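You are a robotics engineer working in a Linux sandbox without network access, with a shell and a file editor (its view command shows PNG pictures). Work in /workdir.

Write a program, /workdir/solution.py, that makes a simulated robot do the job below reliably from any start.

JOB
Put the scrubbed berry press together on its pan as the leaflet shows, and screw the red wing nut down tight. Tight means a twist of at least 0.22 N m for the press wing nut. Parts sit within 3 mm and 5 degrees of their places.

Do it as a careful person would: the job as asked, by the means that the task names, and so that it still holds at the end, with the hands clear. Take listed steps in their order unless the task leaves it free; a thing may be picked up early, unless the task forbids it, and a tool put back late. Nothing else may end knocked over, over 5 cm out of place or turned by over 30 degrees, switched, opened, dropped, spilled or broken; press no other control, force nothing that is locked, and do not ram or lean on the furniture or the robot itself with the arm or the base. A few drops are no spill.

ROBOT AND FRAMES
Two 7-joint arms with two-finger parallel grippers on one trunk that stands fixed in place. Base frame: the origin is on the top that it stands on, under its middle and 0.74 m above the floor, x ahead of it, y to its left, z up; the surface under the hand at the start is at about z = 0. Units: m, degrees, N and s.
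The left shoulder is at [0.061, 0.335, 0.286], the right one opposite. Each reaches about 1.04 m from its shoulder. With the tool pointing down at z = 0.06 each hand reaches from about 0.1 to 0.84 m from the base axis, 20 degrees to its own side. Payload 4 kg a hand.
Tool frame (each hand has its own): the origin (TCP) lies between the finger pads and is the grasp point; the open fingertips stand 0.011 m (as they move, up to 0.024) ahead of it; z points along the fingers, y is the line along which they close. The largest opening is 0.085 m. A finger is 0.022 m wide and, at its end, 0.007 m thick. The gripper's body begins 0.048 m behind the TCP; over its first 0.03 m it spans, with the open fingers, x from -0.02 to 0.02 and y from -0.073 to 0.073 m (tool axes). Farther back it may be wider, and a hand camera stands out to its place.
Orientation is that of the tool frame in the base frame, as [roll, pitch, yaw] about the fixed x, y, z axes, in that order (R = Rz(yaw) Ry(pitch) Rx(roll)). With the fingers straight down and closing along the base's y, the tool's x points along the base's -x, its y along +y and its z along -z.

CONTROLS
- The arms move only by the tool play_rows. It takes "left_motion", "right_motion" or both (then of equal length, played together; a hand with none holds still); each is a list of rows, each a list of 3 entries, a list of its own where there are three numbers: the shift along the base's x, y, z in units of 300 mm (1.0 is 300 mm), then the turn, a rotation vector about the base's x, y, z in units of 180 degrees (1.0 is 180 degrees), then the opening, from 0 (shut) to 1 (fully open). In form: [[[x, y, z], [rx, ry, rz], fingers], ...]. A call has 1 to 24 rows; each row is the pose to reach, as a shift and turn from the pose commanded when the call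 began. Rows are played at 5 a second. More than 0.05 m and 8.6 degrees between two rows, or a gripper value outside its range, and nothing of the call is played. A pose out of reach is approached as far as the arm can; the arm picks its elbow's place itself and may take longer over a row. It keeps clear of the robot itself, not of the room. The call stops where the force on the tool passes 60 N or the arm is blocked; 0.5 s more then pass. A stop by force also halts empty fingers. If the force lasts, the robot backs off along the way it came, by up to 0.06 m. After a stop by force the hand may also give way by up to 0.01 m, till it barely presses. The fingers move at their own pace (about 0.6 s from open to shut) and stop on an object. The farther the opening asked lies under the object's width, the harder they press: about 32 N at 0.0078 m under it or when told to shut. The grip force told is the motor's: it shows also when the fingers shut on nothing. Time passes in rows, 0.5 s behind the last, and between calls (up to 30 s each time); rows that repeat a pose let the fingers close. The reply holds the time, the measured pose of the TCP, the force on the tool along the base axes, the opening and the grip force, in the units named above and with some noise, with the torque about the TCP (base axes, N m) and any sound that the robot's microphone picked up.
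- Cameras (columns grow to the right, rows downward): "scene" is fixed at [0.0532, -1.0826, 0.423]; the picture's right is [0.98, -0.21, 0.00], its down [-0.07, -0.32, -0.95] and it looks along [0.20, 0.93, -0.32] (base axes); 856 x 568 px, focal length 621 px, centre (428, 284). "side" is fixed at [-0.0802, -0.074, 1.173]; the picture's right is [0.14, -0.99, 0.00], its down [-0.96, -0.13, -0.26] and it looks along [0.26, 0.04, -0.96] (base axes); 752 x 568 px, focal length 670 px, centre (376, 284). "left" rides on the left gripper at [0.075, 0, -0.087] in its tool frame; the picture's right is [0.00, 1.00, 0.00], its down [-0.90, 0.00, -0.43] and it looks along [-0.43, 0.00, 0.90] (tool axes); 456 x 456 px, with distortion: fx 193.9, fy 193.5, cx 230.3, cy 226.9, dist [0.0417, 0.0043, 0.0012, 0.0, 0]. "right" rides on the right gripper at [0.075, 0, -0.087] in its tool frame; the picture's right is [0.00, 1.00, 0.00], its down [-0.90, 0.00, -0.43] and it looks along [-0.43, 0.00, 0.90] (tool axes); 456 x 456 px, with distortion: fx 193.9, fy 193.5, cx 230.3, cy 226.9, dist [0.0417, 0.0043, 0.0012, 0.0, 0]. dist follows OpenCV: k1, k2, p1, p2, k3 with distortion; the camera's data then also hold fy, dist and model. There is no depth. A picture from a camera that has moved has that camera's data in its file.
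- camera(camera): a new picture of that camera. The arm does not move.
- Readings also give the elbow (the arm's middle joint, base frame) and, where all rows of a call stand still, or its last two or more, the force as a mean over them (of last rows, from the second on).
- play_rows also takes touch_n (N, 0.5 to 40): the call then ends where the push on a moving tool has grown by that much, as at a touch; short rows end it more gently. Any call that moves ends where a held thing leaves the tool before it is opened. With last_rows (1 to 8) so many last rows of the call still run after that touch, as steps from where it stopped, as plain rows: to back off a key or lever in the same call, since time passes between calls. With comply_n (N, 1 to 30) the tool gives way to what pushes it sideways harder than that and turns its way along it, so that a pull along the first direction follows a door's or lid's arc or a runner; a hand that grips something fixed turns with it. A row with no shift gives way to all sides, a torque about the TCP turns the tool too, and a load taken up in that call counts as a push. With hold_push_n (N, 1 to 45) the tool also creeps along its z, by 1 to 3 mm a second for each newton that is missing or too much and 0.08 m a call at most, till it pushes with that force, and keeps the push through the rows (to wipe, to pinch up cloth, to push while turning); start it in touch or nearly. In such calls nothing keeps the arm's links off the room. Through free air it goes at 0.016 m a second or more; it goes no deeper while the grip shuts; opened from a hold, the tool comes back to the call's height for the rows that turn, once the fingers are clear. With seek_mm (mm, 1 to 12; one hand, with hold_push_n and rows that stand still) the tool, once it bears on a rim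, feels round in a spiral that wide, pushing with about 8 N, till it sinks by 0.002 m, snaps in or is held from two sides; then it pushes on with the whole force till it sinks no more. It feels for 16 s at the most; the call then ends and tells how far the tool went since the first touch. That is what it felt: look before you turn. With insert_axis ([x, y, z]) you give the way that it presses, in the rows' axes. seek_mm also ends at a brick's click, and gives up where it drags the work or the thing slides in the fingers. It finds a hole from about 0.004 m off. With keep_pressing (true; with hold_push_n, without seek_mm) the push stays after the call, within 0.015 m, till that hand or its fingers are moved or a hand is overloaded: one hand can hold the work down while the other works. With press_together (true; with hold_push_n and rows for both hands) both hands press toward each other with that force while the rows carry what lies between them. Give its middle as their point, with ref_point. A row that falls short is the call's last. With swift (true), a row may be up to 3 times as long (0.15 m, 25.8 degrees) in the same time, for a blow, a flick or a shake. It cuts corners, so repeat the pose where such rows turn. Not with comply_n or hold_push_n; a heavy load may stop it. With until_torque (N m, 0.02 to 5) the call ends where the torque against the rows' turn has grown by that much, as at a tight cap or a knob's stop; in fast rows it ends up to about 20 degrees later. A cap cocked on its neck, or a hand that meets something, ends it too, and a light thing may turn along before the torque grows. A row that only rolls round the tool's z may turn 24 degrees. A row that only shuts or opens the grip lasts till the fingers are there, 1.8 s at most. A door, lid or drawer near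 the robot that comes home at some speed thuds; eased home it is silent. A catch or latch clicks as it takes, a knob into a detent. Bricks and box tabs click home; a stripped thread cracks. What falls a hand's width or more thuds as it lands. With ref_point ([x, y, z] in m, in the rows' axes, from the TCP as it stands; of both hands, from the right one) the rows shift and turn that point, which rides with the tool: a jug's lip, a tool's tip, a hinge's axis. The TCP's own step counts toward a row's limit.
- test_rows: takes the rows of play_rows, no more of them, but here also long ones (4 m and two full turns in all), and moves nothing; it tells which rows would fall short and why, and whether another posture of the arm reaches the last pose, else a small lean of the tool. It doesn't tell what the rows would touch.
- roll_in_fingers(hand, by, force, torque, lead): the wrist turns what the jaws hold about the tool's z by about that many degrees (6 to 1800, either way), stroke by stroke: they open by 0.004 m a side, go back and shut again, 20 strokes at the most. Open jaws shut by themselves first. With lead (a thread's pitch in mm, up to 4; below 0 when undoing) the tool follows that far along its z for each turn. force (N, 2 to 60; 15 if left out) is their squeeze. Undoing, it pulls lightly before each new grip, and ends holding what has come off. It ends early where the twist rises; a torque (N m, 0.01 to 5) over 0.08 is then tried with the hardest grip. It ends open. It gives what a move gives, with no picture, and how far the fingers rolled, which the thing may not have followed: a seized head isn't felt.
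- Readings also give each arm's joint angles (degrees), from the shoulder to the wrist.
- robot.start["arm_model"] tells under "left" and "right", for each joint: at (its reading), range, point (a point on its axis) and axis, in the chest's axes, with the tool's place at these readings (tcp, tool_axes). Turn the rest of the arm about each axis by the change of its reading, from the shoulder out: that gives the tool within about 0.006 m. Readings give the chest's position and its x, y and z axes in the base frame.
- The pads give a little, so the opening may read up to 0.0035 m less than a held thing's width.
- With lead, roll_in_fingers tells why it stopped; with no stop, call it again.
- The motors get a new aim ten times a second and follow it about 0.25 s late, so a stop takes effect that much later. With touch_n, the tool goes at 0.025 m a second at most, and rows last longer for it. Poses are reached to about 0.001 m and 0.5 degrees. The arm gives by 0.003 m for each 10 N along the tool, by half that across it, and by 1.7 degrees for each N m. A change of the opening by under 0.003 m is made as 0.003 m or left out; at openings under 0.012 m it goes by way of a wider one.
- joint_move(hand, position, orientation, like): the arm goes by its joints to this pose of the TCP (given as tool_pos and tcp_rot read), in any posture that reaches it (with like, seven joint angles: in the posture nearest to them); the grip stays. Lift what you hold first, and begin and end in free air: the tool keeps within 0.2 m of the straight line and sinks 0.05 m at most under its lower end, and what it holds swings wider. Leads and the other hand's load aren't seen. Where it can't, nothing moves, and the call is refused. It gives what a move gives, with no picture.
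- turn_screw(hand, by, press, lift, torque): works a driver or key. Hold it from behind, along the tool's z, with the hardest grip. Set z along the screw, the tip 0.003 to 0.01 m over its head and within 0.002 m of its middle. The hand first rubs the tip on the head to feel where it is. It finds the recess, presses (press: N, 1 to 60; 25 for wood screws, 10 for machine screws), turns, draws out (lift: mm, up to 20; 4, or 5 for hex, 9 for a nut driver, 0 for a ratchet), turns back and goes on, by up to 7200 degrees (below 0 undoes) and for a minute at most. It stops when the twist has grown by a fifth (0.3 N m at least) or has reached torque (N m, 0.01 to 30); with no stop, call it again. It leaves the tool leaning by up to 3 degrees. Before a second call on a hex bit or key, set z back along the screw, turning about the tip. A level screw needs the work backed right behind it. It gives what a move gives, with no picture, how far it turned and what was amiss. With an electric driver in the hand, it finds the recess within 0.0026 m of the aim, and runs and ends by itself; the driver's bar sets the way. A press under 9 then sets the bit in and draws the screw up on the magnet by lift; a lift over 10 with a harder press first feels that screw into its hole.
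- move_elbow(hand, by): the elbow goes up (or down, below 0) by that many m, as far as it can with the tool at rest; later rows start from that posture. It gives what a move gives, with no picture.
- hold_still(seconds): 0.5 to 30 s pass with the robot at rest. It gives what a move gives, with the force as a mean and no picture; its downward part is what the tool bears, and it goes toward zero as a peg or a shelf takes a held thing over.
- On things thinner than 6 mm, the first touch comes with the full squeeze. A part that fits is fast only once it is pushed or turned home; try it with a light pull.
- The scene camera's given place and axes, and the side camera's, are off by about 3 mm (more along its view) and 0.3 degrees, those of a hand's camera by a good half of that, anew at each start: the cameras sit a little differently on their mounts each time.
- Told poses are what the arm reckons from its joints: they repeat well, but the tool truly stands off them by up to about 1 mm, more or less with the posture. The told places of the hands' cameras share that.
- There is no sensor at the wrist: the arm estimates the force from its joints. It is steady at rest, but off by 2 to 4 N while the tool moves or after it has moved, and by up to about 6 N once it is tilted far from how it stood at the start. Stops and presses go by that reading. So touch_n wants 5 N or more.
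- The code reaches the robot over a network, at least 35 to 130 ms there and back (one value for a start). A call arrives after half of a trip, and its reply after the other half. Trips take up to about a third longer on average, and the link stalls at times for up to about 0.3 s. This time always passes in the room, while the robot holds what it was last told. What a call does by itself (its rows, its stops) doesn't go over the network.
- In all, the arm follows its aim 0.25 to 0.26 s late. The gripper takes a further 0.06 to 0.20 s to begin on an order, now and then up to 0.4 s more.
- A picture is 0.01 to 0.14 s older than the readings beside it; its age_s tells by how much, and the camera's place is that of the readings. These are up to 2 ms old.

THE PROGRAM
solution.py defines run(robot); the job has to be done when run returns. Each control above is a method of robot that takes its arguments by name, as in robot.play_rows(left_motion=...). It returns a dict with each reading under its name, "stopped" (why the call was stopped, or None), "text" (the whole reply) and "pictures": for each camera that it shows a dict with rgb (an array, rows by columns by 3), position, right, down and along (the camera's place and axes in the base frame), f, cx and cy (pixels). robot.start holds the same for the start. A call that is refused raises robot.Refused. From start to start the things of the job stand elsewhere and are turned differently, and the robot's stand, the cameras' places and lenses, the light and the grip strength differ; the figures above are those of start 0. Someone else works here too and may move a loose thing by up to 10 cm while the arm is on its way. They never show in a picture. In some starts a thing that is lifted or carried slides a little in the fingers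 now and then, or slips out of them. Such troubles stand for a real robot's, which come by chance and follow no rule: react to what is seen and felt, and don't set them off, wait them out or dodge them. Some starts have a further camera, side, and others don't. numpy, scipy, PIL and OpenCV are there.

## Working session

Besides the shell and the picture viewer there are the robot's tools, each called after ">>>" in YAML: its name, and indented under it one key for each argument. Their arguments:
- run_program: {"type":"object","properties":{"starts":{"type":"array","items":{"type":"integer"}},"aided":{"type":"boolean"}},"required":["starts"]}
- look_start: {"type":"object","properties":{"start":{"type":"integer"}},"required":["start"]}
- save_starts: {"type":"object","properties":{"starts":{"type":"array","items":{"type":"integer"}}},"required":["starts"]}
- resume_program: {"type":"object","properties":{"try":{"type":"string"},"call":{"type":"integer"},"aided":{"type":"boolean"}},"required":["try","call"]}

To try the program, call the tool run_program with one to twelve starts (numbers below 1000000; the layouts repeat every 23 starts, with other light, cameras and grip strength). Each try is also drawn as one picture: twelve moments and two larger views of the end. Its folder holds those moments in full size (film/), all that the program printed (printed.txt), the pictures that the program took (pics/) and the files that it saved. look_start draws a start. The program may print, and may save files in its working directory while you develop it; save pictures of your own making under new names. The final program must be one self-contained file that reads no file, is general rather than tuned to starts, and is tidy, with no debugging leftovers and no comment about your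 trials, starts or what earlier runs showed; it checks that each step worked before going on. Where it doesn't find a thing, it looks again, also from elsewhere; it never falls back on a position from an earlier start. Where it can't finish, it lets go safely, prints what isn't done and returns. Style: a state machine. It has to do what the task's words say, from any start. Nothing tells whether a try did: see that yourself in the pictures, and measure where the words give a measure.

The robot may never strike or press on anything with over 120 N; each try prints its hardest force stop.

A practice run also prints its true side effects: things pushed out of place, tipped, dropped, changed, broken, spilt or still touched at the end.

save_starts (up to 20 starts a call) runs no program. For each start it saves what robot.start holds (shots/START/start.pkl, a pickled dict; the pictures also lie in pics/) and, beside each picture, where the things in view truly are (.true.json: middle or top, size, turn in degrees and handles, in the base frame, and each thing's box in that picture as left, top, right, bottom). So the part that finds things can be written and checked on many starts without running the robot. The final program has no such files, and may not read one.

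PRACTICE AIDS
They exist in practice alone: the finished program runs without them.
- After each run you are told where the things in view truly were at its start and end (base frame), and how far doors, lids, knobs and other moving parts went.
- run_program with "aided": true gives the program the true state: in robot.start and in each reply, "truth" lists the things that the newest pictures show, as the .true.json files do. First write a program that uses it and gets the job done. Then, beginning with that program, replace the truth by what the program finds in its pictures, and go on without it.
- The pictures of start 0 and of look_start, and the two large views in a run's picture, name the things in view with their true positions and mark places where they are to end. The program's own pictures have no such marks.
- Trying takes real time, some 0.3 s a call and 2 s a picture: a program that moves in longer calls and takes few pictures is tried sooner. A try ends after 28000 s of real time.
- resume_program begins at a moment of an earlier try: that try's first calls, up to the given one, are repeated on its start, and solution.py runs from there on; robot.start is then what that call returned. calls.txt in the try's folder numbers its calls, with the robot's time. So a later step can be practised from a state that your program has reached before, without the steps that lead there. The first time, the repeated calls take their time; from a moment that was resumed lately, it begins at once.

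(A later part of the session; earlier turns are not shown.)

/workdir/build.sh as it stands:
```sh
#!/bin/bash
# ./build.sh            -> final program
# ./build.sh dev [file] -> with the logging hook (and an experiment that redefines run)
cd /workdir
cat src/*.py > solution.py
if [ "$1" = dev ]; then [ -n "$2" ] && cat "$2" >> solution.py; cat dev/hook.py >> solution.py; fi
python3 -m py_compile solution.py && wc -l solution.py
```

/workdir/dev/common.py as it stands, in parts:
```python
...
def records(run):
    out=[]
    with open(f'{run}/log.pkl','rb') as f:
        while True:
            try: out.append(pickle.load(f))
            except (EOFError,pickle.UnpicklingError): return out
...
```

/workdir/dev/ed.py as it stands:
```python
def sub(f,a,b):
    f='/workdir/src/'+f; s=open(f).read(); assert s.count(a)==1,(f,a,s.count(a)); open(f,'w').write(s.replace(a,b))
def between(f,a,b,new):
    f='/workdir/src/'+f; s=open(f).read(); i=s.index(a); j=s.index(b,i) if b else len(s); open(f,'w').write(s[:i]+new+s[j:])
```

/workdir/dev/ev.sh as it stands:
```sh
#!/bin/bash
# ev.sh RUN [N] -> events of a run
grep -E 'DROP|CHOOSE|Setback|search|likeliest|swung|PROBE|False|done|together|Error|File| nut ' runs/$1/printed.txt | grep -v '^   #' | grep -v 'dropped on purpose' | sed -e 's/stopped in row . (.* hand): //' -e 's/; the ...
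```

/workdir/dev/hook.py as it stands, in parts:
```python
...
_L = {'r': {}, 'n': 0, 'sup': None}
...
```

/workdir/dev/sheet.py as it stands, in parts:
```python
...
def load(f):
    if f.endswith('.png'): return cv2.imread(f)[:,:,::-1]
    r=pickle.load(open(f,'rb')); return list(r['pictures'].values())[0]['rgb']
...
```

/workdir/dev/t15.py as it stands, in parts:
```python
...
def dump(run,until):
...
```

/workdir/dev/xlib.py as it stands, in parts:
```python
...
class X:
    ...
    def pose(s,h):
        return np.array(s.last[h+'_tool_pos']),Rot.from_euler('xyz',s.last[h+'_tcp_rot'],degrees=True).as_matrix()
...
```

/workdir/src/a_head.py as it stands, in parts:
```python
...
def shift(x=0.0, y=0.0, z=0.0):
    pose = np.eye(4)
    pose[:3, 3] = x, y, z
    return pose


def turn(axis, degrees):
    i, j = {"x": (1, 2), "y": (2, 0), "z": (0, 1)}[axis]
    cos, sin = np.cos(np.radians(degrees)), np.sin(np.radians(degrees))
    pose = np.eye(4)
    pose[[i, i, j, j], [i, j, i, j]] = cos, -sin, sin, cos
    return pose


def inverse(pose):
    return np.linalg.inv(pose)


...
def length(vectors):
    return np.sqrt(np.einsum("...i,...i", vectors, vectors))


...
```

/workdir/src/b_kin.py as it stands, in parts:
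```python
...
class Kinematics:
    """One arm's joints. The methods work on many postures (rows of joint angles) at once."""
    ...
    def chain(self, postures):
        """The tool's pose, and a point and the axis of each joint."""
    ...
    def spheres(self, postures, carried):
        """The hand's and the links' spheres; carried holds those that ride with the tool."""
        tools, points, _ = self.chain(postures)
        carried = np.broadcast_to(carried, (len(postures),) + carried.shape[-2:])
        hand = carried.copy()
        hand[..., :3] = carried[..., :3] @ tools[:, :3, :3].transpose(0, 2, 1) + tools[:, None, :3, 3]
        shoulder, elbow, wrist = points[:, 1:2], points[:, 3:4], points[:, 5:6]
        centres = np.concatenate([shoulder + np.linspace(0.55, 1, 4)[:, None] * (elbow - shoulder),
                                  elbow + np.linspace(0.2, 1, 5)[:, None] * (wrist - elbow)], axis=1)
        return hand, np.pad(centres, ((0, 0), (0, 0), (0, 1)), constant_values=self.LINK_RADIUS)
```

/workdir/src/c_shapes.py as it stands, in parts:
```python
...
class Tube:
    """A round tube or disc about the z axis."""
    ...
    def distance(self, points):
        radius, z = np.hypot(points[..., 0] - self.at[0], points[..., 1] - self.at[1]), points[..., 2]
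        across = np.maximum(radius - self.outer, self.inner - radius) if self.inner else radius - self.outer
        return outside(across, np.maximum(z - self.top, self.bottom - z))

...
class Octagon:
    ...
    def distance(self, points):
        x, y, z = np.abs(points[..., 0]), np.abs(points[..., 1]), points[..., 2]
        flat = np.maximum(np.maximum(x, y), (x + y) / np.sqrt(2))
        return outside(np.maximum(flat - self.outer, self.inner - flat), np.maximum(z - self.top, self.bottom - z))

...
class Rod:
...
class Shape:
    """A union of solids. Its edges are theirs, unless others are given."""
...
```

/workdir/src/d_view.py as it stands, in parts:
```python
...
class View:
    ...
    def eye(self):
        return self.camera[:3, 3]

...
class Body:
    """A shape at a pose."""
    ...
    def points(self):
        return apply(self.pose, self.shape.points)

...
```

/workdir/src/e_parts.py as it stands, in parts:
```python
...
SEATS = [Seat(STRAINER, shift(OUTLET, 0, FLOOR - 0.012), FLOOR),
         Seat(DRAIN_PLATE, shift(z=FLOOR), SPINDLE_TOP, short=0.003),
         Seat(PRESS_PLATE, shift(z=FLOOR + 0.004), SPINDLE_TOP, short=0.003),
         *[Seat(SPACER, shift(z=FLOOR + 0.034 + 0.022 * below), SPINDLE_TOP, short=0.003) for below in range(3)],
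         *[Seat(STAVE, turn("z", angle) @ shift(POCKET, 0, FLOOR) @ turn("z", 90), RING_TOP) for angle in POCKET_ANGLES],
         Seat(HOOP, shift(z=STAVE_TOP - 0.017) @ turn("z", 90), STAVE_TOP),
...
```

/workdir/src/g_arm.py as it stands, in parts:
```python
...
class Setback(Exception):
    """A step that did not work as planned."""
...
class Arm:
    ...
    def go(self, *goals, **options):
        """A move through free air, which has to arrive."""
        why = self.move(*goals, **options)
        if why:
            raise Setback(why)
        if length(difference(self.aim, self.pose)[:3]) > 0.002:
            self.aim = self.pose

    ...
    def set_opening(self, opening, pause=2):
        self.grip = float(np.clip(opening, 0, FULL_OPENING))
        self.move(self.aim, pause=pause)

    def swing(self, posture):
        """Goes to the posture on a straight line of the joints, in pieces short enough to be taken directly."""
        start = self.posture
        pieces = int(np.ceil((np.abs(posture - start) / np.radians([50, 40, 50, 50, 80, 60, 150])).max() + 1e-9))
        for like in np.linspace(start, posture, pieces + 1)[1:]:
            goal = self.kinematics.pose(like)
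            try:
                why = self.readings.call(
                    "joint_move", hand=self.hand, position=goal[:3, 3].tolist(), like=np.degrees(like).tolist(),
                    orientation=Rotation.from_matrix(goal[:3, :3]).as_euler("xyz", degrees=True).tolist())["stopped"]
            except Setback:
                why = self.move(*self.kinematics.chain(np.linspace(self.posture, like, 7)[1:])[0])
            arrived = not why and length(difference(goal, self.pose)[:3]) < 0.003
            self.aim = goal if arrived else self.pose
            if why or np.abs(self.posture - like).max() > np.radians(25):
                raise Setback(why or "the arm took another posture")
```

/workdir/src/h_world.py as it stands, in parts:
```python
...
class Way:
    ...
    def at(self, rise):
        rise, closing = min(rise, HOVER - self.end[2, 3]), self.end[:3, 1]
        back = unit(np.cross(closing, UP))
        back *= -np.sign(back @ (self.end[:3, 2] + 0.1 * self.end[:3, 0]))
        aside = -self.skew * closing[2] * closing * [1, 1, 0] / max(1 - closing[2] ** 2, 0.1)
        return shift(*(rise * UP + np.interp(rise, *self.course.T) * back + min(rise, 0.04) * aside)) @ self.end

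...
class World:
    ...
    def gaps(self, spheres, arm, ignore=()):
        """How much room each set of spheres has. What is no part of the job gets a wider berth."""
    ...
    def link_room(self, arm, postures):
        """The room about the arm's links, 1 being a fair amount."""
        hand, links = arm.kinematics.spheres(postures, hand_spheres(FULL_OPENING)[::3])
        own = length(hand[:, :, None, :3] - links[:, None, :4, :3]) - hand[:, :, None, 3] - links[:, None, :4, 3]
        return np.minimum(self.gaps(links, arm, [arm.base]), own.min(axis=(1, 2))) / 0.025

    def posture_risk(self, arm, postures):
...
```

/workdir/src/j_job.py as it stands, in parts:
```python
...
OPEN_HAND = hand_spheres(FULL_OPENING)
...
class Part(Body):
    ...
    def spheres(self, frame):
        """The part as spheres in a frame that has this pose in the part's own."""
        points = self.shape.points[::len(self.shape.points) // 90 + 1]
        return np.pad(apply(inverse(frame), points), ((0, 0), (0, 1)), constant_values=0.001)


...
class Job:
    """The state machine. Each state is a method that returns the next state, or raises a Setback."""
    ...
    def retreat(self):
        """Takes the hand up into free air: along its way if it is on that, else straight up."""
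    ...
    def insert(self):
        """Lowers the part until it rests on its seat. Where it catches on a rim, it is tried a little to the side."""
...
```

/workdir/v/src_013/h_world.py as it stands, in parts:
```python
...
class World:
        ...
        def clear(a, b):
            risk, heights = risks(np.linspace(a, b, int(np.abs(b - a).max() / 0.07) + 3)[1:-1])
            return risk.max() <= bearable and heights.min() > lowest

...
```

```bash
cd /workdir; grep -l "REFUSED" runs/0{19,22,23}*/printed.txt; grep -h "REFUSED" runs/0{16,18,19,20,21,22,23}*/printed.txt | sed 's/#[0-9]* //' | cut -c1-220 | sed 's/[0-9.-]\+/N/g' | sort | uniq -c; grep -c "joint [lr]" runs/023*/printed.txt; grep -h "Setback" runs/0{18,19,22,23}*/printed.txt | sed 's/[0-9.-]\+/N/g' | cut -c1-150 | sort | uniq -c | sort -rn
```

```text
runs/019_start21/printed.txt
runs/019_start25/printed.txt
runs/022_start11/printed.txt
runs/023_start2/printed.txt
     13    joint_move REFUSED it found no way there; nothing moved
runs/023_start0/printed.txt:291
runs/023_start14/printed.txt:112
runs/023_start19/printed.txt:284
runs/023_start2/printed.txt:165
runs/023_start30/printed.txt:94
runs/023_start35/printed.txt:255
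runs/023_start6/printed.txt:96
runs/023_start8/printed.txt:119
     38 Setback in search: the wing nut was not found
     34 Setback in search: the strainer was not found
     28 Setback in choose: no grip on the stave
     17 Setback in choose: no grip on the strainer
     12 Setback in grasp: stopped in row N (right hand): the held thing left the tool; the commanded pose is now the measured one
     10 Setback in grasp: dropped on purpose
      8 Setback in search: the arm took another posture
      7 Setback in approach: the strainer is not where it was
      5 Setback in approach: the spacer is not where it was
      4 Setback in search: left hand out of reach, approached as far as the arm can: row N (row N: the arm would meet the robot's body; short by N m and N deg
      4 Setback in grasp: stopped in row N (left hand): the held thing left the tool; the commanded pose is now the measured one
      2 Setback in check: the stave is not seen in its place
      1 Setback in survey: the arm took another posture
      1 Setback in check: the hoop is not seen in its place
      1 Setback in carry: stopped (right hand): the held thing left the tool; the commanded pose is now the measured one
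      1 Setback in approach: the wing nut is not where it was
      1 Setback in approach: the stave is not where it was
      1 Setback in approach: the press plate is not where it was
      1 Setback in approach: the hoop is not where it was
      1 Setback in approach: the drain plate is not where it was
      1 Setback in approach: the collar is not where it was
```

```bash
cd /workdir/dev; cat > t53.py <<'E'
from fake import *
rows=[]
for run in sorted(os.listdir('/workdir/runs')):
    if run[:3] not in('020','021','022','023') or not os.path.exists(f'/workdir/runs/{run}/log.pkl'): continue
    R=records('/workdir/runs/'+run); st=R[0][2]; last=st; K={h:Kinematics(st,h) for h in('left','right')}
    for i,(n,kw,r) in enumerate(R):
        if n=='joint_move':
            h=kw['hand']; q0=np.array(last[h+'_joint angles']); q1=np.array(kw['like']); o='right' if h=='left' else 'left'
            res='refused' if isinstance(r,str) else 'stopped' if r['stopped'] else 'other' if np.abs(np.array(r[h+'_joint angles'])-q1).max()>25 else 'ok'
            nxt=R[i+1][2] if i+1<len(R) else None
            rows.append(dict(run=run,i=i,h=h,q0=q0,q1=q1,res=res,K=K[h],qo=np.array(last[o+'_joint angles']),got=None if isinstance(r,str) else np.array(r[h+'_joint angles']),
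                 after=(nxt.get('stopped'),[k for k in nxt if 'reach' in k],nxt.get(h+'_joint angles')) if res=='refused' and isinstance(nxt,dict) else None,msg=r if isinstance(r,str) else r['stopped']))
        if isinstance(r,dict) and 'left_tool_pos' in r: last=r
pickle.dump(rows,open('/workdir/v/jm.pkl','wb'))
print(Counter(r['res'] for r in rows))
for r in rows:
    if r['res']!='ok':
        T=r['K'].pose(np.radians(r['q1'])); print(r['run'],r['i'],r['h'][0],r['res'],r['q0'].round().astype(int),r['q1'].round().astype(int),(T[:3,3]-r['K'].shoulder).round(2),r['got'] if r['got'] is None else r['got'].round(), r['after'] and (str(r['after'][0])[-50:],r['after'][1],np.round(r['after'][2])))
E
python3 t53.py 2>&1 | cut -c1-260 | head -60
```

```text
Counter({'ok': 2228, 'refused': 9, 'other': 2, 'stopped': 1})
020_start3 95 r refused [ -45  -28  -40  131  -11   80 -144] [ -94  -31  -36  133  -12   82 -144] [ 0.08 -0.02 -0.03] None ('None', [], array([-132.,  -50.,  -36.,  132.,  -17.,   94., -103.]))
023_start14 25 r other [ 65   5  20 109  -7  63  89] [ 86  -1  50 111 -15  65  76] [0.22 0.26 0.01] [ 60.   0.  24. 111. -15.  65.  76.] None
023_start19 157 r stopped [-52  31 -76 105   3  98 134] [-15  41 -65  81   1  92 111] [0.28 0.25 0.03] [-30.  37. -69.  90.   2.  95. 121.] None
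023_start2 110 l refused [-118  -30  -28  113   -9   75 -128] [-157  -30  -37  132  -12   81 -142] [ 0.01  0.09 -0.03] None ('None', [], array([-131.,  -23.,  -26.,  133.,   -7.,   78., -160.]))
023_start2 124 l refused [  28  -31  -18   94   -6   68 -129] [  54  -32  -36  133  -12   83 -141] [-0.05 -0.07 -0.03] None ('None', [], array([  5., -58., -31., 133., -16.,  99., -86.]))
023_start2 127 l refused [  6 -55 -27 124 -12 106 -86] [-35 -37 -32 131 -21 109 -99] [-0.04 -0.13  0.01] None ('None', [], array([ -26.,  -33.,  -31.,  130.,  -22.,  106., -106.]))
023_start2 129 l refused [ -26  -33  -31  130  -22  106 -106] [ -75  -18  -37  138  -29  111 -111] [ 0.04 -0.18  0.05] None ('None', [], array([ -43.,  -14.,  -15.,  138.,  -33.,  104., -123.]))
023_start2 135 l refused [ 148  -21  -17  132  -46  114 -166] [ 160  -32  -34  134  -12   82 -131] [-0.05  0.06 -0.04] None ('None', ['left hand out of reach, approached as far as the arm can'], array([ 150.,  -33.,  -34.,  133.,  -17.,   88., -130.]))
023_start2 188 l refused [  39  -32  -17   95   -6   68 -125] [  80  -33  -35  133  -12   83 -136] [-0.07 -0.04 -0.03] None ('None', ['left hand out of reach, approached as far as the arm can'], array([  61.,  -42.,  -36.,  133.,  -14.,   87., -118.]))
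023_start2 221 l refused [-122  -32  -26  114   -8   75 -129] [-164  -33  -35  133  -11   82 -133] [-0.    0.08 -0.03] None ('None', ['left hand out of reach, approached as far as the arm can'], array([-139.,  -26.,  -26.,  133.,   -7.,   79., -151.]))
023_start2 276 l refused [  67  -34  -23  108  -10   74 -123] [ 107  -34  -34  134  -11   83 -133] [-0.08 -0.   -0.03] None ('None', ['left hand out of reach, approached as far as the arm can'], array([  87.,  -43.,  -36.,  134.,  -14.,   88., -113.]))
023_start35 640 r other [  6   2  10 103 -10  76  97] [-37   1   0 103 -10  72  70] [ 0.3  -0.15  0.04] [-11.   0.  26. 104. -10.  72.  70.] None
```

```bash
cd /workdir/dev; cat > t54.py <<'E'
from fake import *
rows=pickle.load(open('/workdir/v/jm.pkl','rb')); out=[]
for r in rows:
    K=r['K']; q=np.radians(r['q1'])[None]; hand,links=K.spheres(q,OPEN_HAND); foot=K.points[0,:2]
    base=Body(Shape(Tube(0,0.047,0,0.2,foot),Tube(0,0.058,0.2,0.33,foot)),np.eye(4)); _,P,_=K.chain(q)
    g=(base.distance(hand[0,:,:3])-hand[0,:,3]).min(); up=(Rod(P[0,1],P[0,3],0.065).distance(hand[0,:,:3])-hand[0,:,3]).min()
    out.append((round(g,3),round(up,3),round(r['q1'][3]),r['res'],r['run'],r['i']))
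out.sort()
for o in out[:34]: print(*o)
print([o for o in out[34:] if o[3]=='refused'])
E
python3 t54.py
```

```text
0.011 -0.033 134 refused 023_start2 135
0.013 -0.035 134 refused 023_start2 276
0.013 -0.004 132 ok 023_start8 438
0.014 -0.038 133 refused 023_start2 124
0.014 -0.036 133 refused 023_start2 188
0.014 -0.031 133 refused 023_start2 221
0.014 -0.03 132 refused 023_start2 110
0.014 -0.025 132 ok 023_start2 236
0.014 -0.016 130 ok 023_start2 288
0.014 -0.014 132 ok 023_start2 170
0.014 -0.009 131 ok 023_start2 255
0.014 -0.004 132 ok 023_start2 139
0.014 -0.0 131 ok 023_start2 257
0.015 -0.036 133 refused 020_start3 95
0.015 -0.003 131 ok 023_start2 201
0.015 -0.001 128 ok 020_start3 107
0.015 0.006 130 ok 020_start3 110
0.015 0.009 130 ok 023_start2 258
0.015 0.011 129 ok 023_start2 204
0.016 0.001 129 ok 020_start3 109
0.016 0.014 131 ok 020_start3 111
0.017 -0.022 131 ok 020_start3 94
0.018 -0.007 129 ok 020_start3 93
0.018 0.003 129 ok 023_start2 285
0.018 0.017 129 ok 023_start2 283
0.02 0.008 128 ok 020_start3 92
0.02 0.011 125 ok 023_start2 279
0.02 0.019 129 ok 023_start2 259
0.021 -0.009 130 ok 023_start2 286
0.021 0.018 127 ok 023_start2 280
0.023 0.001 130 ok 023_start2 203
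0.025 -0.021 130 ok 023_start2 287
0.026 0.027 129 ok 023_start2 282
0.026 0.029 128 ok 023_start2 260
[(np.float64(0.027), np.float64(-0.046), 131, 'refused', '023_start2', 127), (np.float64(0.034), np.float64(-0.056), 138, 'refused', '023_start2', 129)]
```

```bash
cd /workdir/dev; cat > /tmp/e1.py <<'E'
import sys; sys.path.insert(0,'/workdir/dev')
from ed import *
sub('b_kin.py','shoulder + np.linspace(0.55, 1, 4)[:, None] * (elbow - shoulder)','shoulder + np.linspace(0, 1, 7)[:, None] * (elbow - shoulder)')
sub('h_world.py','''        own = length(hand[:, :, None, :3] - links[:, None, :4, :3]) - hand[:, :, None, 3] - links[:, None, :4, 3]
        return np.minimum(self.gaps(links, arm, [arm.base]), own.min(axis=(1, 2))) / 0.025
''','''        upper_arm = links[:, None, :7]
        own = length(hand[:, :, None, :3] - upper_arm[..., :3]) - hand[:, :, None, 3] - upper_arm[..., 3] + 0.01
        return np.minimum(self.gaps(links[:, 3:], arm, [arm.base]), own.min(axis=(1, 2))) / 0.025
''')
sub('g_arm.py','''            if why or np.abs(self.posture - like).max() > np.radians(25):
''','''            joints = self.kinematics.chain(np.array([self.posture, like]))[1]
            if why or length(joints[1] - joints[0]).max() > 0.1 or np.abs(self.posture - like).max() > np.radians(60):
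''')
E
python3 /tmp/e1.py; cat > t55.py <<'E'
from fake import *
rows=pickle.load(open('/workdir/v/jm.pkl','rb')); out=[]; D=[]
for r in rows:
    K=r['K']; q=np.radians(r['q1'])[None]; hand,links=K.spheres(q,OPEN_HAND[::3]); u=links[:,None,:7]
    own=(length(hand[:, :, None, :3] - u[..., :3]) - hand[:, :, None, 3] - u[..., 3] + 0.01).min()
    out.append((round(float(own),3),r['res']))
    if r['got'] is not None:
        J=K.chain(np.radians([r['got'],r['q1']]))[1]; D.append((round(float(length(J[0]-J[1]).max()),3),round(np.abs(r['got']-r['q1']).max()),r['res']))
print(sorted(out)[:30]); print(sorted(D)[-10:])
E
python3 t55.py
```

```text
[(-0.044, 'refused'), (-0.028, 'refused'), (-0.026, 'refused'), (-0.026, 'refused'), (-0.025, 'refused'), (-0.023, 'refused'), (-0.022, 'refused'), (-0.02, 'refused'), (-0.02, 'refused'), (-0.015, 'ok'), (-0.012, 'ok'), (-0.011, 'ok'), (-0.006, 'ok'), (-0.005, 'ok'), (-0.001, 'ok'), (-0.001, 'ok'), (0.001, 'ok'), (0.003, 'ok'), (0.003, 'ok'), (0.005, 'ok'), (0.007, 'ok'), (0.008, 'ok'), (0.009, 'ok'), (0.009, 'ok'), (0.012, 'ok'), (0.012, 'ok'), (0.012, 'ok'), (0.015, 'ok'), (0.018, 'ok'), (0.02, 'ok')]
[(0.019, 5, 'ok'), (0.019, 5, 'ok'), (0.019, 7, 'ok'), (0.02, 5, 'ok'), (0.02, 7, 'ok'), (0.022, 5, 'ok'), (0.025, 4, 'ok'), (0.028, 6, 'ok'), (0.032, 5, 'ok'), (0.091, 15, 'stopped')]
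```

```bash
cd /workdir/dev; cat > /tmp/e1.py <<'E'
import sys; sys.path.insert(0,'/workdir/dev')
from ed import *
sub('g_arm.py','''            if why or length(joints[1] - joints[0]).max() > 0.1 or np.abs(self.posture - like).max() > np.radians(60):
''','''            if why or length(joints[1] - joints[0]).max() > 0.1:
''')
E
python3 /tmp/e1.py; cat > x9.py <<'E'


# ---- experiment: the nut is dropped, found and righted, several times
_rng = None
_n = [0]
Job.open_seats = property(lambda s: [] if _n[0] > 4 else SEATS[-1:])
_grasp = Job.grasp
def grasp(self):
    global _rng
    task, arm = self.task, self.task.arm
    if _rng is None:
        _rng = np.random.default_rng(int(abs(self.readings.robot.start['left_tool_pos'][0] * 1e4)))
    if task.seat is not SEATS[-1]:
        return _grasp(self)
    _n[0] += 1
    if _n[0] > 4:
        self.retreat()
        return self.choose
    arm.set_opening(0)
    task.hold = inverse(task.part.pose) @ arm.pose
    self.world.things.remove(task.part)
    h = _rng.choice([0.03, 0.04, 0.06])
    arm.go(task.way.at(h), stride=0.02)
    lean = _rng.choice([-1, 1]) * _rng.uniform(15, 40)
    arm.go(arm.aim @ turn('x', lean), pause=1)
    print('@%d DROP' % _L['n'], round(h, 3), round(lean))
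    arm.grip = 0.06
    arm.go(shift(z=0.01) @ arm.aim, pause=3)
    self.setbacks = 0
    self.mishaps.clear()
    raise Setback('dropped on purpose')
Job.grasp = grasp
E
cd ..; ./build.sh dev dev/x9.py
```

```text
2172 solution.py
```

>>> run_program:
  starts: [0,6,8,12,19,35]
  aided: true

```text
start 0: the program ran to its end; ended at 813 s after 390 calls; force stops 0; side effects: none; picture: runs/024_start0/film.png
truly, at the start (base frame, m): outlet strainer middle [0.116, -0.115, 0.018], turned -11.0 degrees; drain plate middle [0.23, -0.389, 0.01], turned -20.0 degrees; wooden press plate middle [0.192, -0.564, 0.015], turned 39.0 degrees; spacer block middle [0.468, -0.235, 0.011], turned -9.0 degrees; spacer block middle [0.437, -0.318, 0.011], turned -116.0 degrees; spacer block middle [0.349, -0.556, 0.011], turned -2.0 degrees; thrust collar middle [0.143, -0.203, 0.005], turned 23.0 degrees; oak stave middle [0.197, 0.141, 0.054], turned -98.0 degrees; oak stave middle [0.243, 0.135, 0.054], turned -98.0 degrees; oak stave middle [0.288, 0.128, 0.054], turned -98.0 degrees; oak stave middle [0.334, 0.122, 0.054], turned -98.0 degrees; oak stave middle [0.188, 0.076, 0.054], turned -98.0 degrees; oak stave middle [0.234, 0.069, 0.054], turned -98.0 degrees; oak stave middle [0.279, 0.063, 0.054], turned -98.0 degrees; oak stave middle [0.325, 0.057, 0.054], turned -98.0 degrees; basket hoop middle [0.286, 0.307, 0.022], turned -79.0 degrees
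truly, at the end (base frame, m): outlet strainer middle [0.116, -0.115, 0.018], turned -11.0 degrees; drain plate middle [0.23, -0.389, 0.01], turned -20.0 degrees; wooden press plate middle [0.192, -0.564, 0.015], turned 39.0 degrees; spacer block middle [0.468, -0.235, 0.011], turned -9.0 degrees; spacer block middle [0.437, -0.318, 0.011], turned -116.0 degrees; spacer block middle [0.349, -0.556, 0.011], turned -2.0 degrees; thrust collar middle [0.143, -0.203, 0.005], turned 23.0 degrees; oak stave middle [0.197, 0.141, 0.054], turned -98.0 degrees; oak stave middle [0.242, 0.135, 0.054], turned -98.0 degrees; oak stave middle [0.288, 0.128, 0.054], turned -98.0 degrees; oak stave middle [0.333, 0.122, 0.054], turned -98.0 degrees; oak stave middle [0.188, 0.076, 0.054], turned -98.0 degrees; oak stave middle [0.233, 0.069, 0.054], turned -98.0 degrees; oak stave middle [0.279, 0.063, 0.054], turned -98.0 degrees; oak stave middle [0.319, 0.057, 0.054], turned -98.0 degrees; basket hoop middle [0.286, 0.307, 0.022], turned -79.0 degrees

start 6: the program ran to its end; ended at 752 s after 337 calls; force stops 0; side effects: none; picture: runs/024_start6/film.png
truly, at the start (base frame, m): outlet strainer middle [0.043, -0.17, 0.018], turned 40.0 degrees; drain plate middle [0.276, -0.125, 0.01], turned -162.0 degrees; wooden press plate middle [0.224, -0.327, 0.015], turned 99.0 degrees; spacer block middle [0.07, 0.077, 0.011], turned -79.0 degrees; spacer block middle [0.333, -0.341, 0.011], turned 44.0 degrees; spacer block middle [0.441, -0.108, 0.011], turned -7.0 degrees; thrust collar middle [0.411, -0.269, 0.005], turned 8.0 degrees; oak stave middle [0.17, 0.283, 0.054], turned -84.0 degrees; oak stave middle [0.216, 0.288, 0.054], turned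 -84.0 degrees; oak stave middle [0.262, 0.293, 0.054], turned -84.0 degrees; oak stave middle [0.308, 0.298, 0.054], turned -84.0 degrees; oak stave middle [0.178, 0.217, 0.054], turned -84.0 degrees; oak stave middle [0.223, 0.222, 0.054], turned -84.0 degrees; oak stave middle [0.269, 0.227, 0.054], turned -84.0 degrees; oak stave middle [0.315, 0.232, 0.054], turned -84.0 degrees; basket hoop middle [0.334, 0.444, 0.022], turned 57.0 degrees
truly, at the end (base frame, m): outlet strainer middle [0.043, -0.17, 0.018], turned 40.0 degrees; drain plate middle [0.276, -0.125, 0.01], turned -162.0 degrees; wooden press plate middle [0.224, -0.327, 0.015], turned 99.0 degrees; spacer block middle [0.07, 0.077, 0.011], turned -79.0 degrees; spacer block middle [0.333, -0.341, 0.011], turned 44.0 degrees; spacer block middle [0.442, -0.099, 0.011], turned -10.0 degrees; thrust collar middle [0.411, -0.269, 0.005], turned 8.0 degrees; oak stave middle [0.17, 0.283, 0.054], turned -84.0 degrees; oak stave middle [0.216, 0.288, 0.054], turned -84.0 degrees; oak stave middle [0.262, 0.293, 0.054], turned -84.0 degrees; oak stave middle [0.308, 0.298, 0.054], turned -84.0 degrees; oak stave middle [0.178, 0.217, 0.054], turned -84.0 degrees; oak stave middle [0.223, 0.222, 0.054], turned -84.0 degrees; oak stave middle [0.269, 0.227, 0.054], turned -84.0 degrees; oak stave middle [0.315, 0.232, 0.054], turned -84.0 degrees; basket hoop middle [0.334, 0.444, 0.022], turned 57.0 degrees

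start 8: the program ran to its end; ended at 187 s after 92 calls; force stops 0; side effects: none; picture: runs/024_start8/film.png
truly, at the start (base frame, m): outlet strainer middle [0.201, -0.152, 0.018], turned 162.0 degrees; drain plate middle [0.162, -0.048, 0.01], turned 39.0 degrees; wooden press plate middle [0.352, -0.438, 0.015], turned 174.0 degrees; spacer block middle [0.47, -0.109, 0.011], turned 51.0 degrees; spacer block middle [0.521, -0.234, 0.011], turned 150.0 degrees; spacer block middle [0.428, 0.069, 0.011], turned 55.0 degrees; thrust collar middle [0.409, -0.286, 0.005], turned 8.0 degrees; oak stave middle [0.135, 0.254, 0.054], turned -89.0 degrees; oak stave middle [0.181, 0.255, 0.054], turned -89.0 degrees; oak stave middle [0.227, 0.256, 0.054], turned -89.0 degrees; oak stave middle [0.273, 0.257, 0.054], turned -89.0 degrees; oak stave middle [0.136, 0.188, 0.054], turned -89.0 degrees; oak stave middle [0.182, 0.189, 0.054], turned -89.0 degrees; oak stave middle [0.228, 0.19, 0.054], turned -89.0 degrees; oak stave middle [0.274, 0.191, 0.054], turned -89.0 degrees; basket hoop middle [0.434, 0.348, 0.022], turned -116.0 degrees
truly, at the end (base frame, m): outlet strainer middle [0.201, -0.152, 0.018], turned 162.0 degrees; drain plate middle [0.162, -0.048, 0.01], turned 39.0 degrees; wooden press plate middle [0.352, -0.438, 0.015], turned 174.0 degrees; spacer block middle [0.47, -0.109, 0.011], turned 51.0 degrees; spacer block middle [0.521, -0.234, 0.011], turned 150.0 degrees; spacer block middle [0.428, 0.069, 0.011], turned 55.0 degrees; thrust collar middle [0.409, -0.286, 0.005], turned 8.0 degrees; oak stave middle [0.135, 0.254, 0.054], turned -89.0 degrees; oak stave middle [0.181, 0.255, 0.054], turned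 -89.0 degrees; oak stave middle [0.227, 0.256, 0.054], turned -89.0 degrees; oak stave middle [0.273, 0.257, 0.054], turned -89.0 degrees; oak stave middle [0.136, 0.188, 0.054], turned -89.0 degrees; oak stave middle [0.182, 0.189, 0.054], turned -89.0 degrees; oak stave middle [0.228, 0.19, 0.054], turned -89.0 degrees; oak stave middle [0.274, 0.191, 0.054], turned -89.0 degrees; basket hoop middle [0.434, 0.348, 0.022], turned -116.0 degrees

start 12: the program ran to its end; ended at 905 s after 413 calls; force stops 0; side effects: none; picture: runs/024_start12/film.png
truly, at the start (base frame, m): outlet strainer middle [0.17, -0.156, 0.018], turned -106.0 degrees; drain plate middle [0.341, -0.305, 0.01], turned 123.0 degrees; wooden press plate middle [0.245, -0.466, 0.015], turned 77.0 degrees; spacer block middle [0.441, -0.115, 0.011], turned 179.0 degrees; spacer block middle [0.1, -0.043, 0.011], turned 57.0 degrees; spacer block middle [0.219, -0.307, 0.011], turned -22.0 degrees; thrust collar middle [0.521, -0.474, 0.005], turned 132.0 degrees; oak stave middle [0.263, 0.222, 0.054], turned -117.0 degrees; oak stave middle [0.304, 0.201, 0.054], turned -117.0 degrees; oak stave middle [0.345, 0.18, 0.054], turned -117.0 degrees; oak stave middle [0.386, 0.16, 0.054], turned -117.0 degrees; oak stave middle [0.233, 0.163, 0.054], turned -117.0 degrees; oak stave middle [0.274, 0.142, 0.054], turned -117.0 degrees; oak stave middle [0.315, 0.121, 0.054], turned -117.0 degrees; oak stave middle [0.356, 0.101, 0.054], turned -117.0 degrees; basket hoop middle [0.271, 0.424, 0.022], turned 56.0 degrees
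truly, at the end (base frame, m): outlet strainer middle [0.17, -0.156, 0.018], turned -106.0 degrees; drain plate middle [0.341, -0.305, 0.01], turned 123.0 degrees; wooden press plate middle [0.245, -0.466, 0.015], turned 77.0 degrees; spacer block middle [0.442, -0.115, 0.011], turned 179.0 degrees; spacer block middle [0.1, -0.043, 0.011], turned 57.0 degrees; spacer block middle [0.219, -0.307, 0.011], turned -22.0 degrees; thrust collar middle [0.521, -0.474, 0.005], turned 132.0 degrees; oak stave middle [0.263, 0.222, 0.054], turned -117.0 degrees; oak stave middle [0.304, 0.201, 0.054], turned -117.0 degrees; oak stave middle [0.345, 0.18, 0.054], turned -117.0 degrees; oak stave middle [0.386, 0.16, 0.054], turned -117.0 degrees; oak stave middle [0.233, 0.163, 0.054], turned -117.0 degrees; oak stave middle [0.274, 0.142, 0.054], turned -117.0 degrees; oak stave middle [0.315, 0.121, 0.054], turned -117.0 degrees; oak stave middle [0.356, 0.101, 0.054], turned -117.0 degrees; basket hoop middle [0.271, 0.424, 0.022], turned 56.0 degrees

start 19: the program ran to its end; ended at 425 s after 212 calls; force stops 0; side effects: none; picture: runs/024_start19/film.png
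truly, at the start (base frame, m): outlet strainer middle [0.198, 0.075, 0.018], turned -39.0 degrees; drain plate middle [0.089, -0.121, 0.01], turned 27.0 degrees; wooden press plate middle [0.227, -0.278, 0.015], turned -161.0 degrees; spacer block middle [0.626, -0.143, 0.011], turned 163.0 degrees; spacer block middle [0.493, 0.006, 0.011], turned 169.0 degrees; spacer block middle [0.128, 0.168, 0.011], turned 176.0 degrees; thrust collar middle [0.41, -0.187, 0.005], turned -94.0 degrees; oak stave middle [0.189, 0.444, 0.054], turned -91.0 degrees; oak stave middle [0.235, 0.443, 0.054], turned -91.0 degrees; oak stave middle [0.281, 0.442, 0.054], turned -91.0 degrees; oak stave middle [0.327, 0.441, 0.054], turned -91.0 degrees; oak stave middle [0.188, 0.378, 0.054], turned -91.0 degrees; oak stave middle [0.234, 0.377, 0.054], turned -91.0 degrees; oak stave middle [0.28, 0.376, 0.054], turned -91.0 degrees; oak stave middle [0.326, 0.375, 0.054], turned -91.0 degrees; basket hoop middle [0.274, 0.598, 0.022], turned -79.0 degrees
truly, at the end (base frame, m): outlet strainer middle [0.198, 0.075, 0.018], turned -39.0 degrees; drain plate middle [0.089, -0.121, 0.01], turned 27.0 degrees; wooden press plate middle [0.227, -0.278, 0.015], turned -161.0 degrees; spacer block middle [0.626, -0.143, 0.011], turned 163.0 degrees; spacer block middle [0.493, 0.006, 0.011], turned 169.0 degrees; spacer block middle [0.128, 0.168, 0.011], turned 176.0 degrees; thrust collar middle [0.41, -0.187, 0.005], turned -94.0 degrees; oak stave middle [0.189, 0.444, 0.054], turned -91.0 degrees; oak stave middle [0.235, 0.443, 0.054], turned -91.0 degrees; oak stave middle [0.281, 0.442, 0.054], turned -91.0 degrees; oak stave middle [0.327, 0.441, 0.054], turned -91.0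 degrees; oak stave middle [0.188, 0.378, 0.054], turned -91.0 degrees; oak stave middle [0.234, 0.377, 0.054], turned -91.0 degrees; oak stave middle [0.28, 0.376, 0.054], turned -91.0 degrees; oak stave middle [0.326, 0.375, 0.054], turned -91.0 degrees; basket hoop middle [0.274, 0.598, 0.022], turned -79.0 degrees

start 35: the program ran to its end; ended at 809 s after 376 calls; force stops 0; side effects: none; picture: runs/024_start35/film.png
truly, at the start (base frame, m): outlet strainer middle [0.17, -0.156, 0.018], turned -106.0 degrees; drain plate middle [0.341, -0.305, 0.01], turned 123.0 degrees; wooden press plate middle [0.245, -0.466, 0.015], turned 77.0 degrees; spacer block middle [0.441, -0.115, 0.011], turned 179.0 degrees; spacer block middle [0.1, -0.043, 0.011], turned 57.0 degrees; spacer block middle [0.219, -0.307, 0.011], turned -22.0 degrees; thrust collar middle [0.521, -0.474, 0.005], turned 132.0 degrees; oak stave middle [0.263, 0.222, 0.054], turned -117.0 degrees; oak stave middle [0.304, 0.201, 0.054], turned -117.0 degrees; oak stave middle [0.345, 0.18, 0.054], turned -117.0 degrees; oak stave middle [0.386, 0.16, 0.054], turned -117.0 degrees; oak stave middle [0.233, 0.163, 0.054], turned -117.0 degrees; oak stave middle [0.274, 0.142, 0.054], turned -117.0 degrees; oak stave middle [0.315, 0.121, 0.054], turned -117.0 degrees; oak stave middle [0.356, 0.101, 0.054], turned -117.0 degrees; basket hoop middle [0.271, 0.424, 0.022], turned 56.0 degrees
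truly, at the end (base frame, m): outlet strainer middle [0.17, -0.156, 0.018], turned -106.0 degrees; drain plate middle [0.341, -0.305, 0.01], turned 123.0 degrees; wooden press plate middle [0.245, -0.466, 0.015], turned 77.0 degrees; spacer block middle [0.441, -0.115, 0.011], turned 179.0 degrees; spacer block middle [0.1, -0.043, 0.011], turned 57.0 degrees; spacer block middle [0.232, -0.317, 0.011], turned -34.0 degrees; thrust collar middle [0.521, -0.474, 0.005], turned 132.0 degrees; oak stave middle [0.263, 0.222, 0.054], turned -117.0 degrees; oak stave middle [0.304, 0.201, 0.054], turned -117.0 degrees; oak stave middle [0.345, 0.18, 0.054], turned -117.0 degrees; oak stave middle [0.386, 0.16, 0.054], turned -117.0 degrees; oak stave middle [0.233, 0.163, 0.054], turned -117.0 degrees; oak stave middle [0.274, 0.142, 0.054], turned -117.0 degrees; oak stave middle [0.315, 0.121, 0.054], turned -117.0 degrees; oak stave middle [0.356, 0.101, 0.054], turned -117.0 degrees; basket hoop middle [0.271, 0.424, 0.022], turned 56.0 degrees
```

```bash
cd /workdir; for s in 0 6 8 12 19 35; do echo == $s; dev/ev.sh 024_start$s 200 | grep -v "likeliest" | sed 's/CHOOSE wing nut//; s/course [0-9.]* //; s/wing nut//' | cut -c1-90 | head -42; done
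```

```text
== 0
@37 found  [[0.499, -0.398]]
@37  16 right grip 0 tilt 0 to tilt 0 cost 0.7 [498.8, -397.8]
@40 sight  True [0.75, 162.0] [-1.0, -0.4]
@42 sight  False [-0.05, 164.0] [0.0, 0.0]
Setback in approach: the  is not where it was
@52 found  [[0.411, -0.396]]
@52 found  []
@52 search  [410.6, -395.7, 15.7] tilt 0
@52  16 right grip 0 tilt 0 to tilt 0 cost 0.8 [410.6, -395.7]
@55 sight  True [0.76, 162.0] [-0.1, 0.0]
@57 sight  True [0.79, 164.0] [0.3, 0.1]
@59 sight  True [0.78, 166.0] [0.2, -0.0]
@62 DROP 0.04 24
@73 found  []
@73 found  [[0.411, -0.398]]
@73 search  [409.3, -414.1, 15.5] tilt 90
@73  ASIDE right grip 13 tilt 90 to tilt 0 cost 0.9 [411.1, -398.5]
@76 sight  True [0.76, 167.0] [0.5, -0.2]
@78 sight  True [0.76, 161.0] [-0.0, 0.1]
@80 sight  True [0.73, 151.0] [0.3, -0.1]
@87 swung [0.5, -0.0, -0.2, 0.0, 0.0, 0.0] sup 0.72 tilt 0.1
@90 swung [0.2, -0.0, -0.2, 0.0, 0.2, 0.0] sup 0.71 tilt 0.3
@93 release  off [-0.3, 0.4, -0.6]
@97 sight  False [0.03, 157.0] [0.0, 0.0]
      2 @107 found  []
@127 found  []
Setback in search: the  was not found
      2 @138 found  []
@157 found  []
Setback in search: the  was not found
      2 @168 found  []
Setback in search: the  was not found
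      2 @178 found  []
@198 found  []
Setback in search: the  was not found
      2 @209 found  []
@230 found  []
Setback in search: the  was not found
      2 @241 found  []
Setback in search: the  was not found
      2 @250 found  []
@271 found  []
== 6
@38 found  [[0.491, -0.231]]
@38  16 right grip 0 tilt 0 to tilt 0 cost 0.7 [490.6, -230.9]
@41 sight  True [0.76, 162.0] [-0.2, -0.0]
@43 sight  True [0.81, 162.0] [0.0, -0.3]
@45 sight  True [0.78, 166.0] [-0.1, -0.1]
@48 DROP 0.04 -34
Setback in recover: right hand out of reach, approached as far as the arm can: row 16 (row
@60 found  []
@60 found  [[0.599, -0.251]]
@60 search  [584.1, -247.0, 15.5] tilt 90
@60  ASIDE right grip 11 tilt 90 to tilt 0 cost 1.1 [599.4, -251.0]
@64 sight  True [0.77, 167.0] [-0.7, -0.6]
@66 sight  True [0.74, 161.0] [0.2, -0.1]
@68 sight  True [0.76, 152.0] [0.1, 0.1]
@75 swung [0.7, 0.0, 0.0, -0.0, -0.4, -0.0] sup 0.65 tilt 0.1
@79 swung [0.1, -0.0, -0.2, 0.0, 0.1, 0.0] sup 0.66 tilt 0.1
@83 release  off [-0.4, -0.1, -0.3]
@87 sight  False [0.02, 160.0] [0.0, 0.0]
      2 @97 found  []
@117 found  []
Setback in search: the  was not found
      2 @128 found  []
@148 found  []
Setback in search: the  was not found
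@159 found  []
@159 found  [[0.411, -0.153]]
@159 search  [397.0, -160.5, 15.5] tilt 90
@159  ASIDE left grip 13 tilt 90 to tilt 0 cost 1.3 [410.6, -152.7]
@166 sight  True [0.78, 168.0] [0.5, 0.5]
@168 sight  True [0.76, 162.0] [0.3, 0.1]
@170 sight  True [0.78, 151.0] [0.0, 0.0]
@177 swung [0.6, 0.0, -0.1, -0.0, -1.6, 0.0] sup 0.63 tilt 0.8
@181 swung [0.2, -0.0, -0.2, -0.0, -0.3, 0.0] sup 0.68 tilt 0.3
@185 release  off [0.2, -0.5, -1.2]
@189 sight  False [0.02, 155.0] [0.0, 0.0]
      2 @200 found  []
@221 found  []
Setback in search: the  was not found
      2 @228 found  []
@251 found  []
Setback in search: the  was not found
      2 @262 found  []
== 8
@38 found  [[0.363, -0.169]]
@38  ASIDE right grip 9 tilt 0 to tilt 0 cost 0.7 [363.4, -169.3]
@41 sight  True [0.83, 161.0] [-0.4, -0.3]
@43 sight  True [0.81, 155.0] [-0.1, -0.1]
@45 sight  True [0.74, 146.0] [-0.0, -0.1]
@57 release  off [0.4, -0.0, -0.5]
@61 sight  True [0.82, 162.0] [-0.1, -1.6]
@62  16 left grip 0 tilt 0 to tilt 0 cost 0.9 [259.9, -268.2]
@69 sight  True [0.77, 162.0] [1.3, 0.1]
@71 sight  True [0.82, 164.0] [0.3, -0.2]
@73 sight  True [0.81, 166.0] [-0.0, -0.2]
@76 DROP 0.03 -37
Setback in recover: left hand out of reach, approached as far as the arm can: row 11 (row 
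Setback in recover: left hand out of reach, approached as far as the arm can: row 1 (row 1
Setback in recover: left hand out of reach, approached as far as the arm can: row 1 (row 1
Setback in recover: left hand out of reach, approached as far as the arm can: row 1 (row 1
      2 Setback in recover: left hand out of reach, approached as far as the arm can: row 
Setback in recover: left hand out of reach, approached as far as the arm can: row 1 (row 1
Setback in recover: left hand out of reach, approached as far as the arm can: row 1 (row 1
Setback in recover: left hand out of reach, approached as far as the arm can: row 1 (row 1
Setback in recover: left hand out of reach, approached as far as the arm can: row 1 (row 1
Setback in recover: left hand out of reach, approached as far as the arm can: row 1 (row 1
Setback in recover: left hand out of reach, approached as far as the arm can: row 1 (row 1
Setback in recover: left hand out of reach, approached as far as the arm can: row 1 (row 1
Not done. Not in place: 1 x .
== 12
@37 found  [[0.508, -0.334]]
@37  16 right grip 0 tilt 0 to tilt 0 cost 0.6 [507.6, -334.0]
@40 sight  True [0.77, 164.0] [-0.1, -0.5]
@42 sight  True [0.81, 164.0] [0.0, -0.2]
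@44 sight  True [0.79, 166.0] [-0.2, 0.0]
@47 DROP 0.06 35
@59 found  []
@59 found  [[0.526, -0.348]]
@59 search  [535.0, -360.8, 15.5] tilt 90
@59  ASIDE right grip 11 tilt 90 to tilt 0 cost 1.9 [526.1, -347.8]
@63 sight  True [0.78, 167.0] [-0.0, -0.2]
@65 sight  True [0.78, 162.0] [0.2, 0.2]
@67 sight  True [0.72, 151.0] [-0.0, 0.1]
@74 swung [0.3, -0.0, 0.4, -0.0, -1.8, 0.0] sup 0.7 tilt 1.1
@76 swung [0.3, 0.0, -0.3, -0.0, -1.0, 0.0] sup 0.74 tilt 0.5
@79 release  off [0.2, -0.1, -1.0]
@83 sight  False [0.02, 155.0] [0.0, 0.0]
      2 @93 found  []
@113 found  []
Setback in search: the  was not found
      2 @124 found  []
@144 found  []
Setback in search: the  was not found
      2 @155 found  []
Setback in search: the  was not found
      2 @164 found  []
@183 found  []
Setback in search: the  was not found
      2 @196 found  []
@217 found  []
Setback in search: the  was not found
@228 found  []
@228 found  [[0.623, -0.228]]
@228 search  [635.4, -218.9, 15.5] tilt 90
@228  ASIDE right grip 21 tilt 90 to tilt 90 cost 1.2 [622.6, -228.2]
@232 sight  True [0.77, 132.0] [0.1, -0.4]
@234 sight  True [0.76, 132.0] [-0.0, -0.0]
@236 sight  True [0.75, 123.0] [-0.2, -0.1]
@242 swung [-0.9, 0.0, 0.4, -0.0, 1.2, -0.0] sup 0.32 tilt 90.1
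@244 swung [-0.1, 0.0, 0.0, 0.0, 0.3, 0.0] sup 0.35 tilt 90.0
@248 release  off [-0.3, 0.2, -4.5]
@252 sight  True [0.76, 134.0] [-1.2, 1.8]
== 19
@38 found  [[0.37, 0.012]]
@38  ASIDE right grip 1 tilt 0 to tilt 0 cost 1.1 [369.7, 11.7]
@43 sight  True [0.89, 155.0] [0.2, -0.5]
@45 sight  True [0.87, 162.0] [0.1, -0.1]
@47 sight  True [0.84, 159.0] [0.2, -0.0]
@59 release  off [0.2, 0.0, 0.7]
@63 sight  True [0.85, 158.0] [-0.4, -0.3]
@64  16 right grip 0 tilt 0 to tilt 0 cost 0.6 [539.6, -265.7]
@67 sight  True [0.78, 162.0] [0.3, -0.1]
@69 sight  True [0.81, 164.0] [0.1, -0.2]
@71 sight  True [0.78, 166.0] [0.0, -0.1]
@74 DROP 0.03 -37
Setback in recover: right hand out of reach, approached as far as the arm can: row 16 (row
      2 Setback in recover: right hand out of reach, approached as far as the arm can: row
Setback in recover: right hand out of reach, approached as far as the arm can: row 1 (row 
Setback in recover: right hand out of reach, approached as far as the arm can: row 1 (row 
Setback in recover: right hand out of reach, approached as far as the arm can: row 1 (row 
Setback in recover: right hand out of reach, approached as far as the arm can: row 1 (row 
@92 found  [[0.537, -0.264]]
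@92 found  []
@92 search  [536.5, -264.4, 16.0] tilt 0
@92  16 right grip 0 tilt 0 to tilt 0 cost 0.6 [536.6, -264.5]
@95 sight  True [0.76, 162.0] [-0.7, -0.3]
@97 sight  True [0.8, 164.0] [0.2, -0.0]
@99 sight  True [0.79, 165.0] [-0.1, -0.2]
@102 DROP 0.04 37
@113 found  []
@113 found  [[0.522, -0.275]]
@113 search  [513.8, -287.9, 15.5] tilt 90
@113  ASIDE right grip 13 tilt 90 to tilt 0 cost 1.0 [522.5, -274.8]
@116 sight  True [0.79, 165.0] [-0.6, 0.0]
@118 sight  True [0.76, 161.0] [0.1, -0.2]
@120 sight  True [0.74, 151.0] [0.0, -0.2]
Setback in carry: the held thing left the tool
@137 found  [[0.383, -0.068]]
@137 found  []
@137 search  [382.8, -68.2, 15.7] tilt 0
@137  16 left grip 0 tilt 0 to tilt 0 cost 0.7 [382.8, -68.2]
@143 sight  True [0.65, 162.0] [-1.1, 0.8]
@145 sight  False [0.0, 166.0] [0.0, 0.0]
Setback in approach: the  is not where it was
@155 found  [[0.302, -0.017]]
== 35
@38 found  [[0.508, -0.335]]
@38  16 right grip 0 tilt 0 to tilt 0 cost 0.6 [507.6, -335.2]
@41 sight  True [0.79, 162.0] [0.6, -0.4]
@43 sight  True [0.82, 164.0] [0.1, 0.0]
@45 sight  True [0.81, 164.0] [-0.1, 0.1]
@48 DROP 0.04 -17
@59 found  []
@59 found  [[0.508, -0.335]]
@59 search  [497.8, -322.7, 15.5] tilt 90
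@59  ASIDE right grip 11 tilt 90 to tilt 0 cost 1.1 [508.1, -334.6]
@63 sight  True [0.78, 167.0] [0.4, 0.0]
@65 sight  True [0.77, 161.0] [-0.0, -0.3]
@67 sight  True [0.7, 152.0] [0.0, -0.1]
@74 swung [0.4, -0.0, 0.3, 0.0, -0.7, 0.0] sup 0.65 tilt 0.4
@78 swung [0.2, -0.0, -0.2, 0.0, 0.0, -0.0] sup 0.66 tilt 0.2
@82 release  off [0.1, -0.1, -0.3]
@86 sight  False [0.02, 151.0] [0.0, 0.0]
      2 @96 found  []
@116 found  []
Setback in search: the  was not found
      2 @127 found  []
@147 found  []
Setback in search: the  was not found
      2 @158 found  []
Setback in search: the  was not found
      2 @168 found  []
@186 found  []
Setback in search: the  was not found
      2 @198 found  []
@220 found  []
Setback in search: the  was not found
      2 @231 found  []
Setback in search: the  was not found
      2 @240 found  []
@258 found  []
Setback in search: the  was not found
      2 @269 found  []
@289 found  []
Setback in search: the  was not found
      2 @301 found  []
Setback in search: the  was not found
      2 @310 found  []
```

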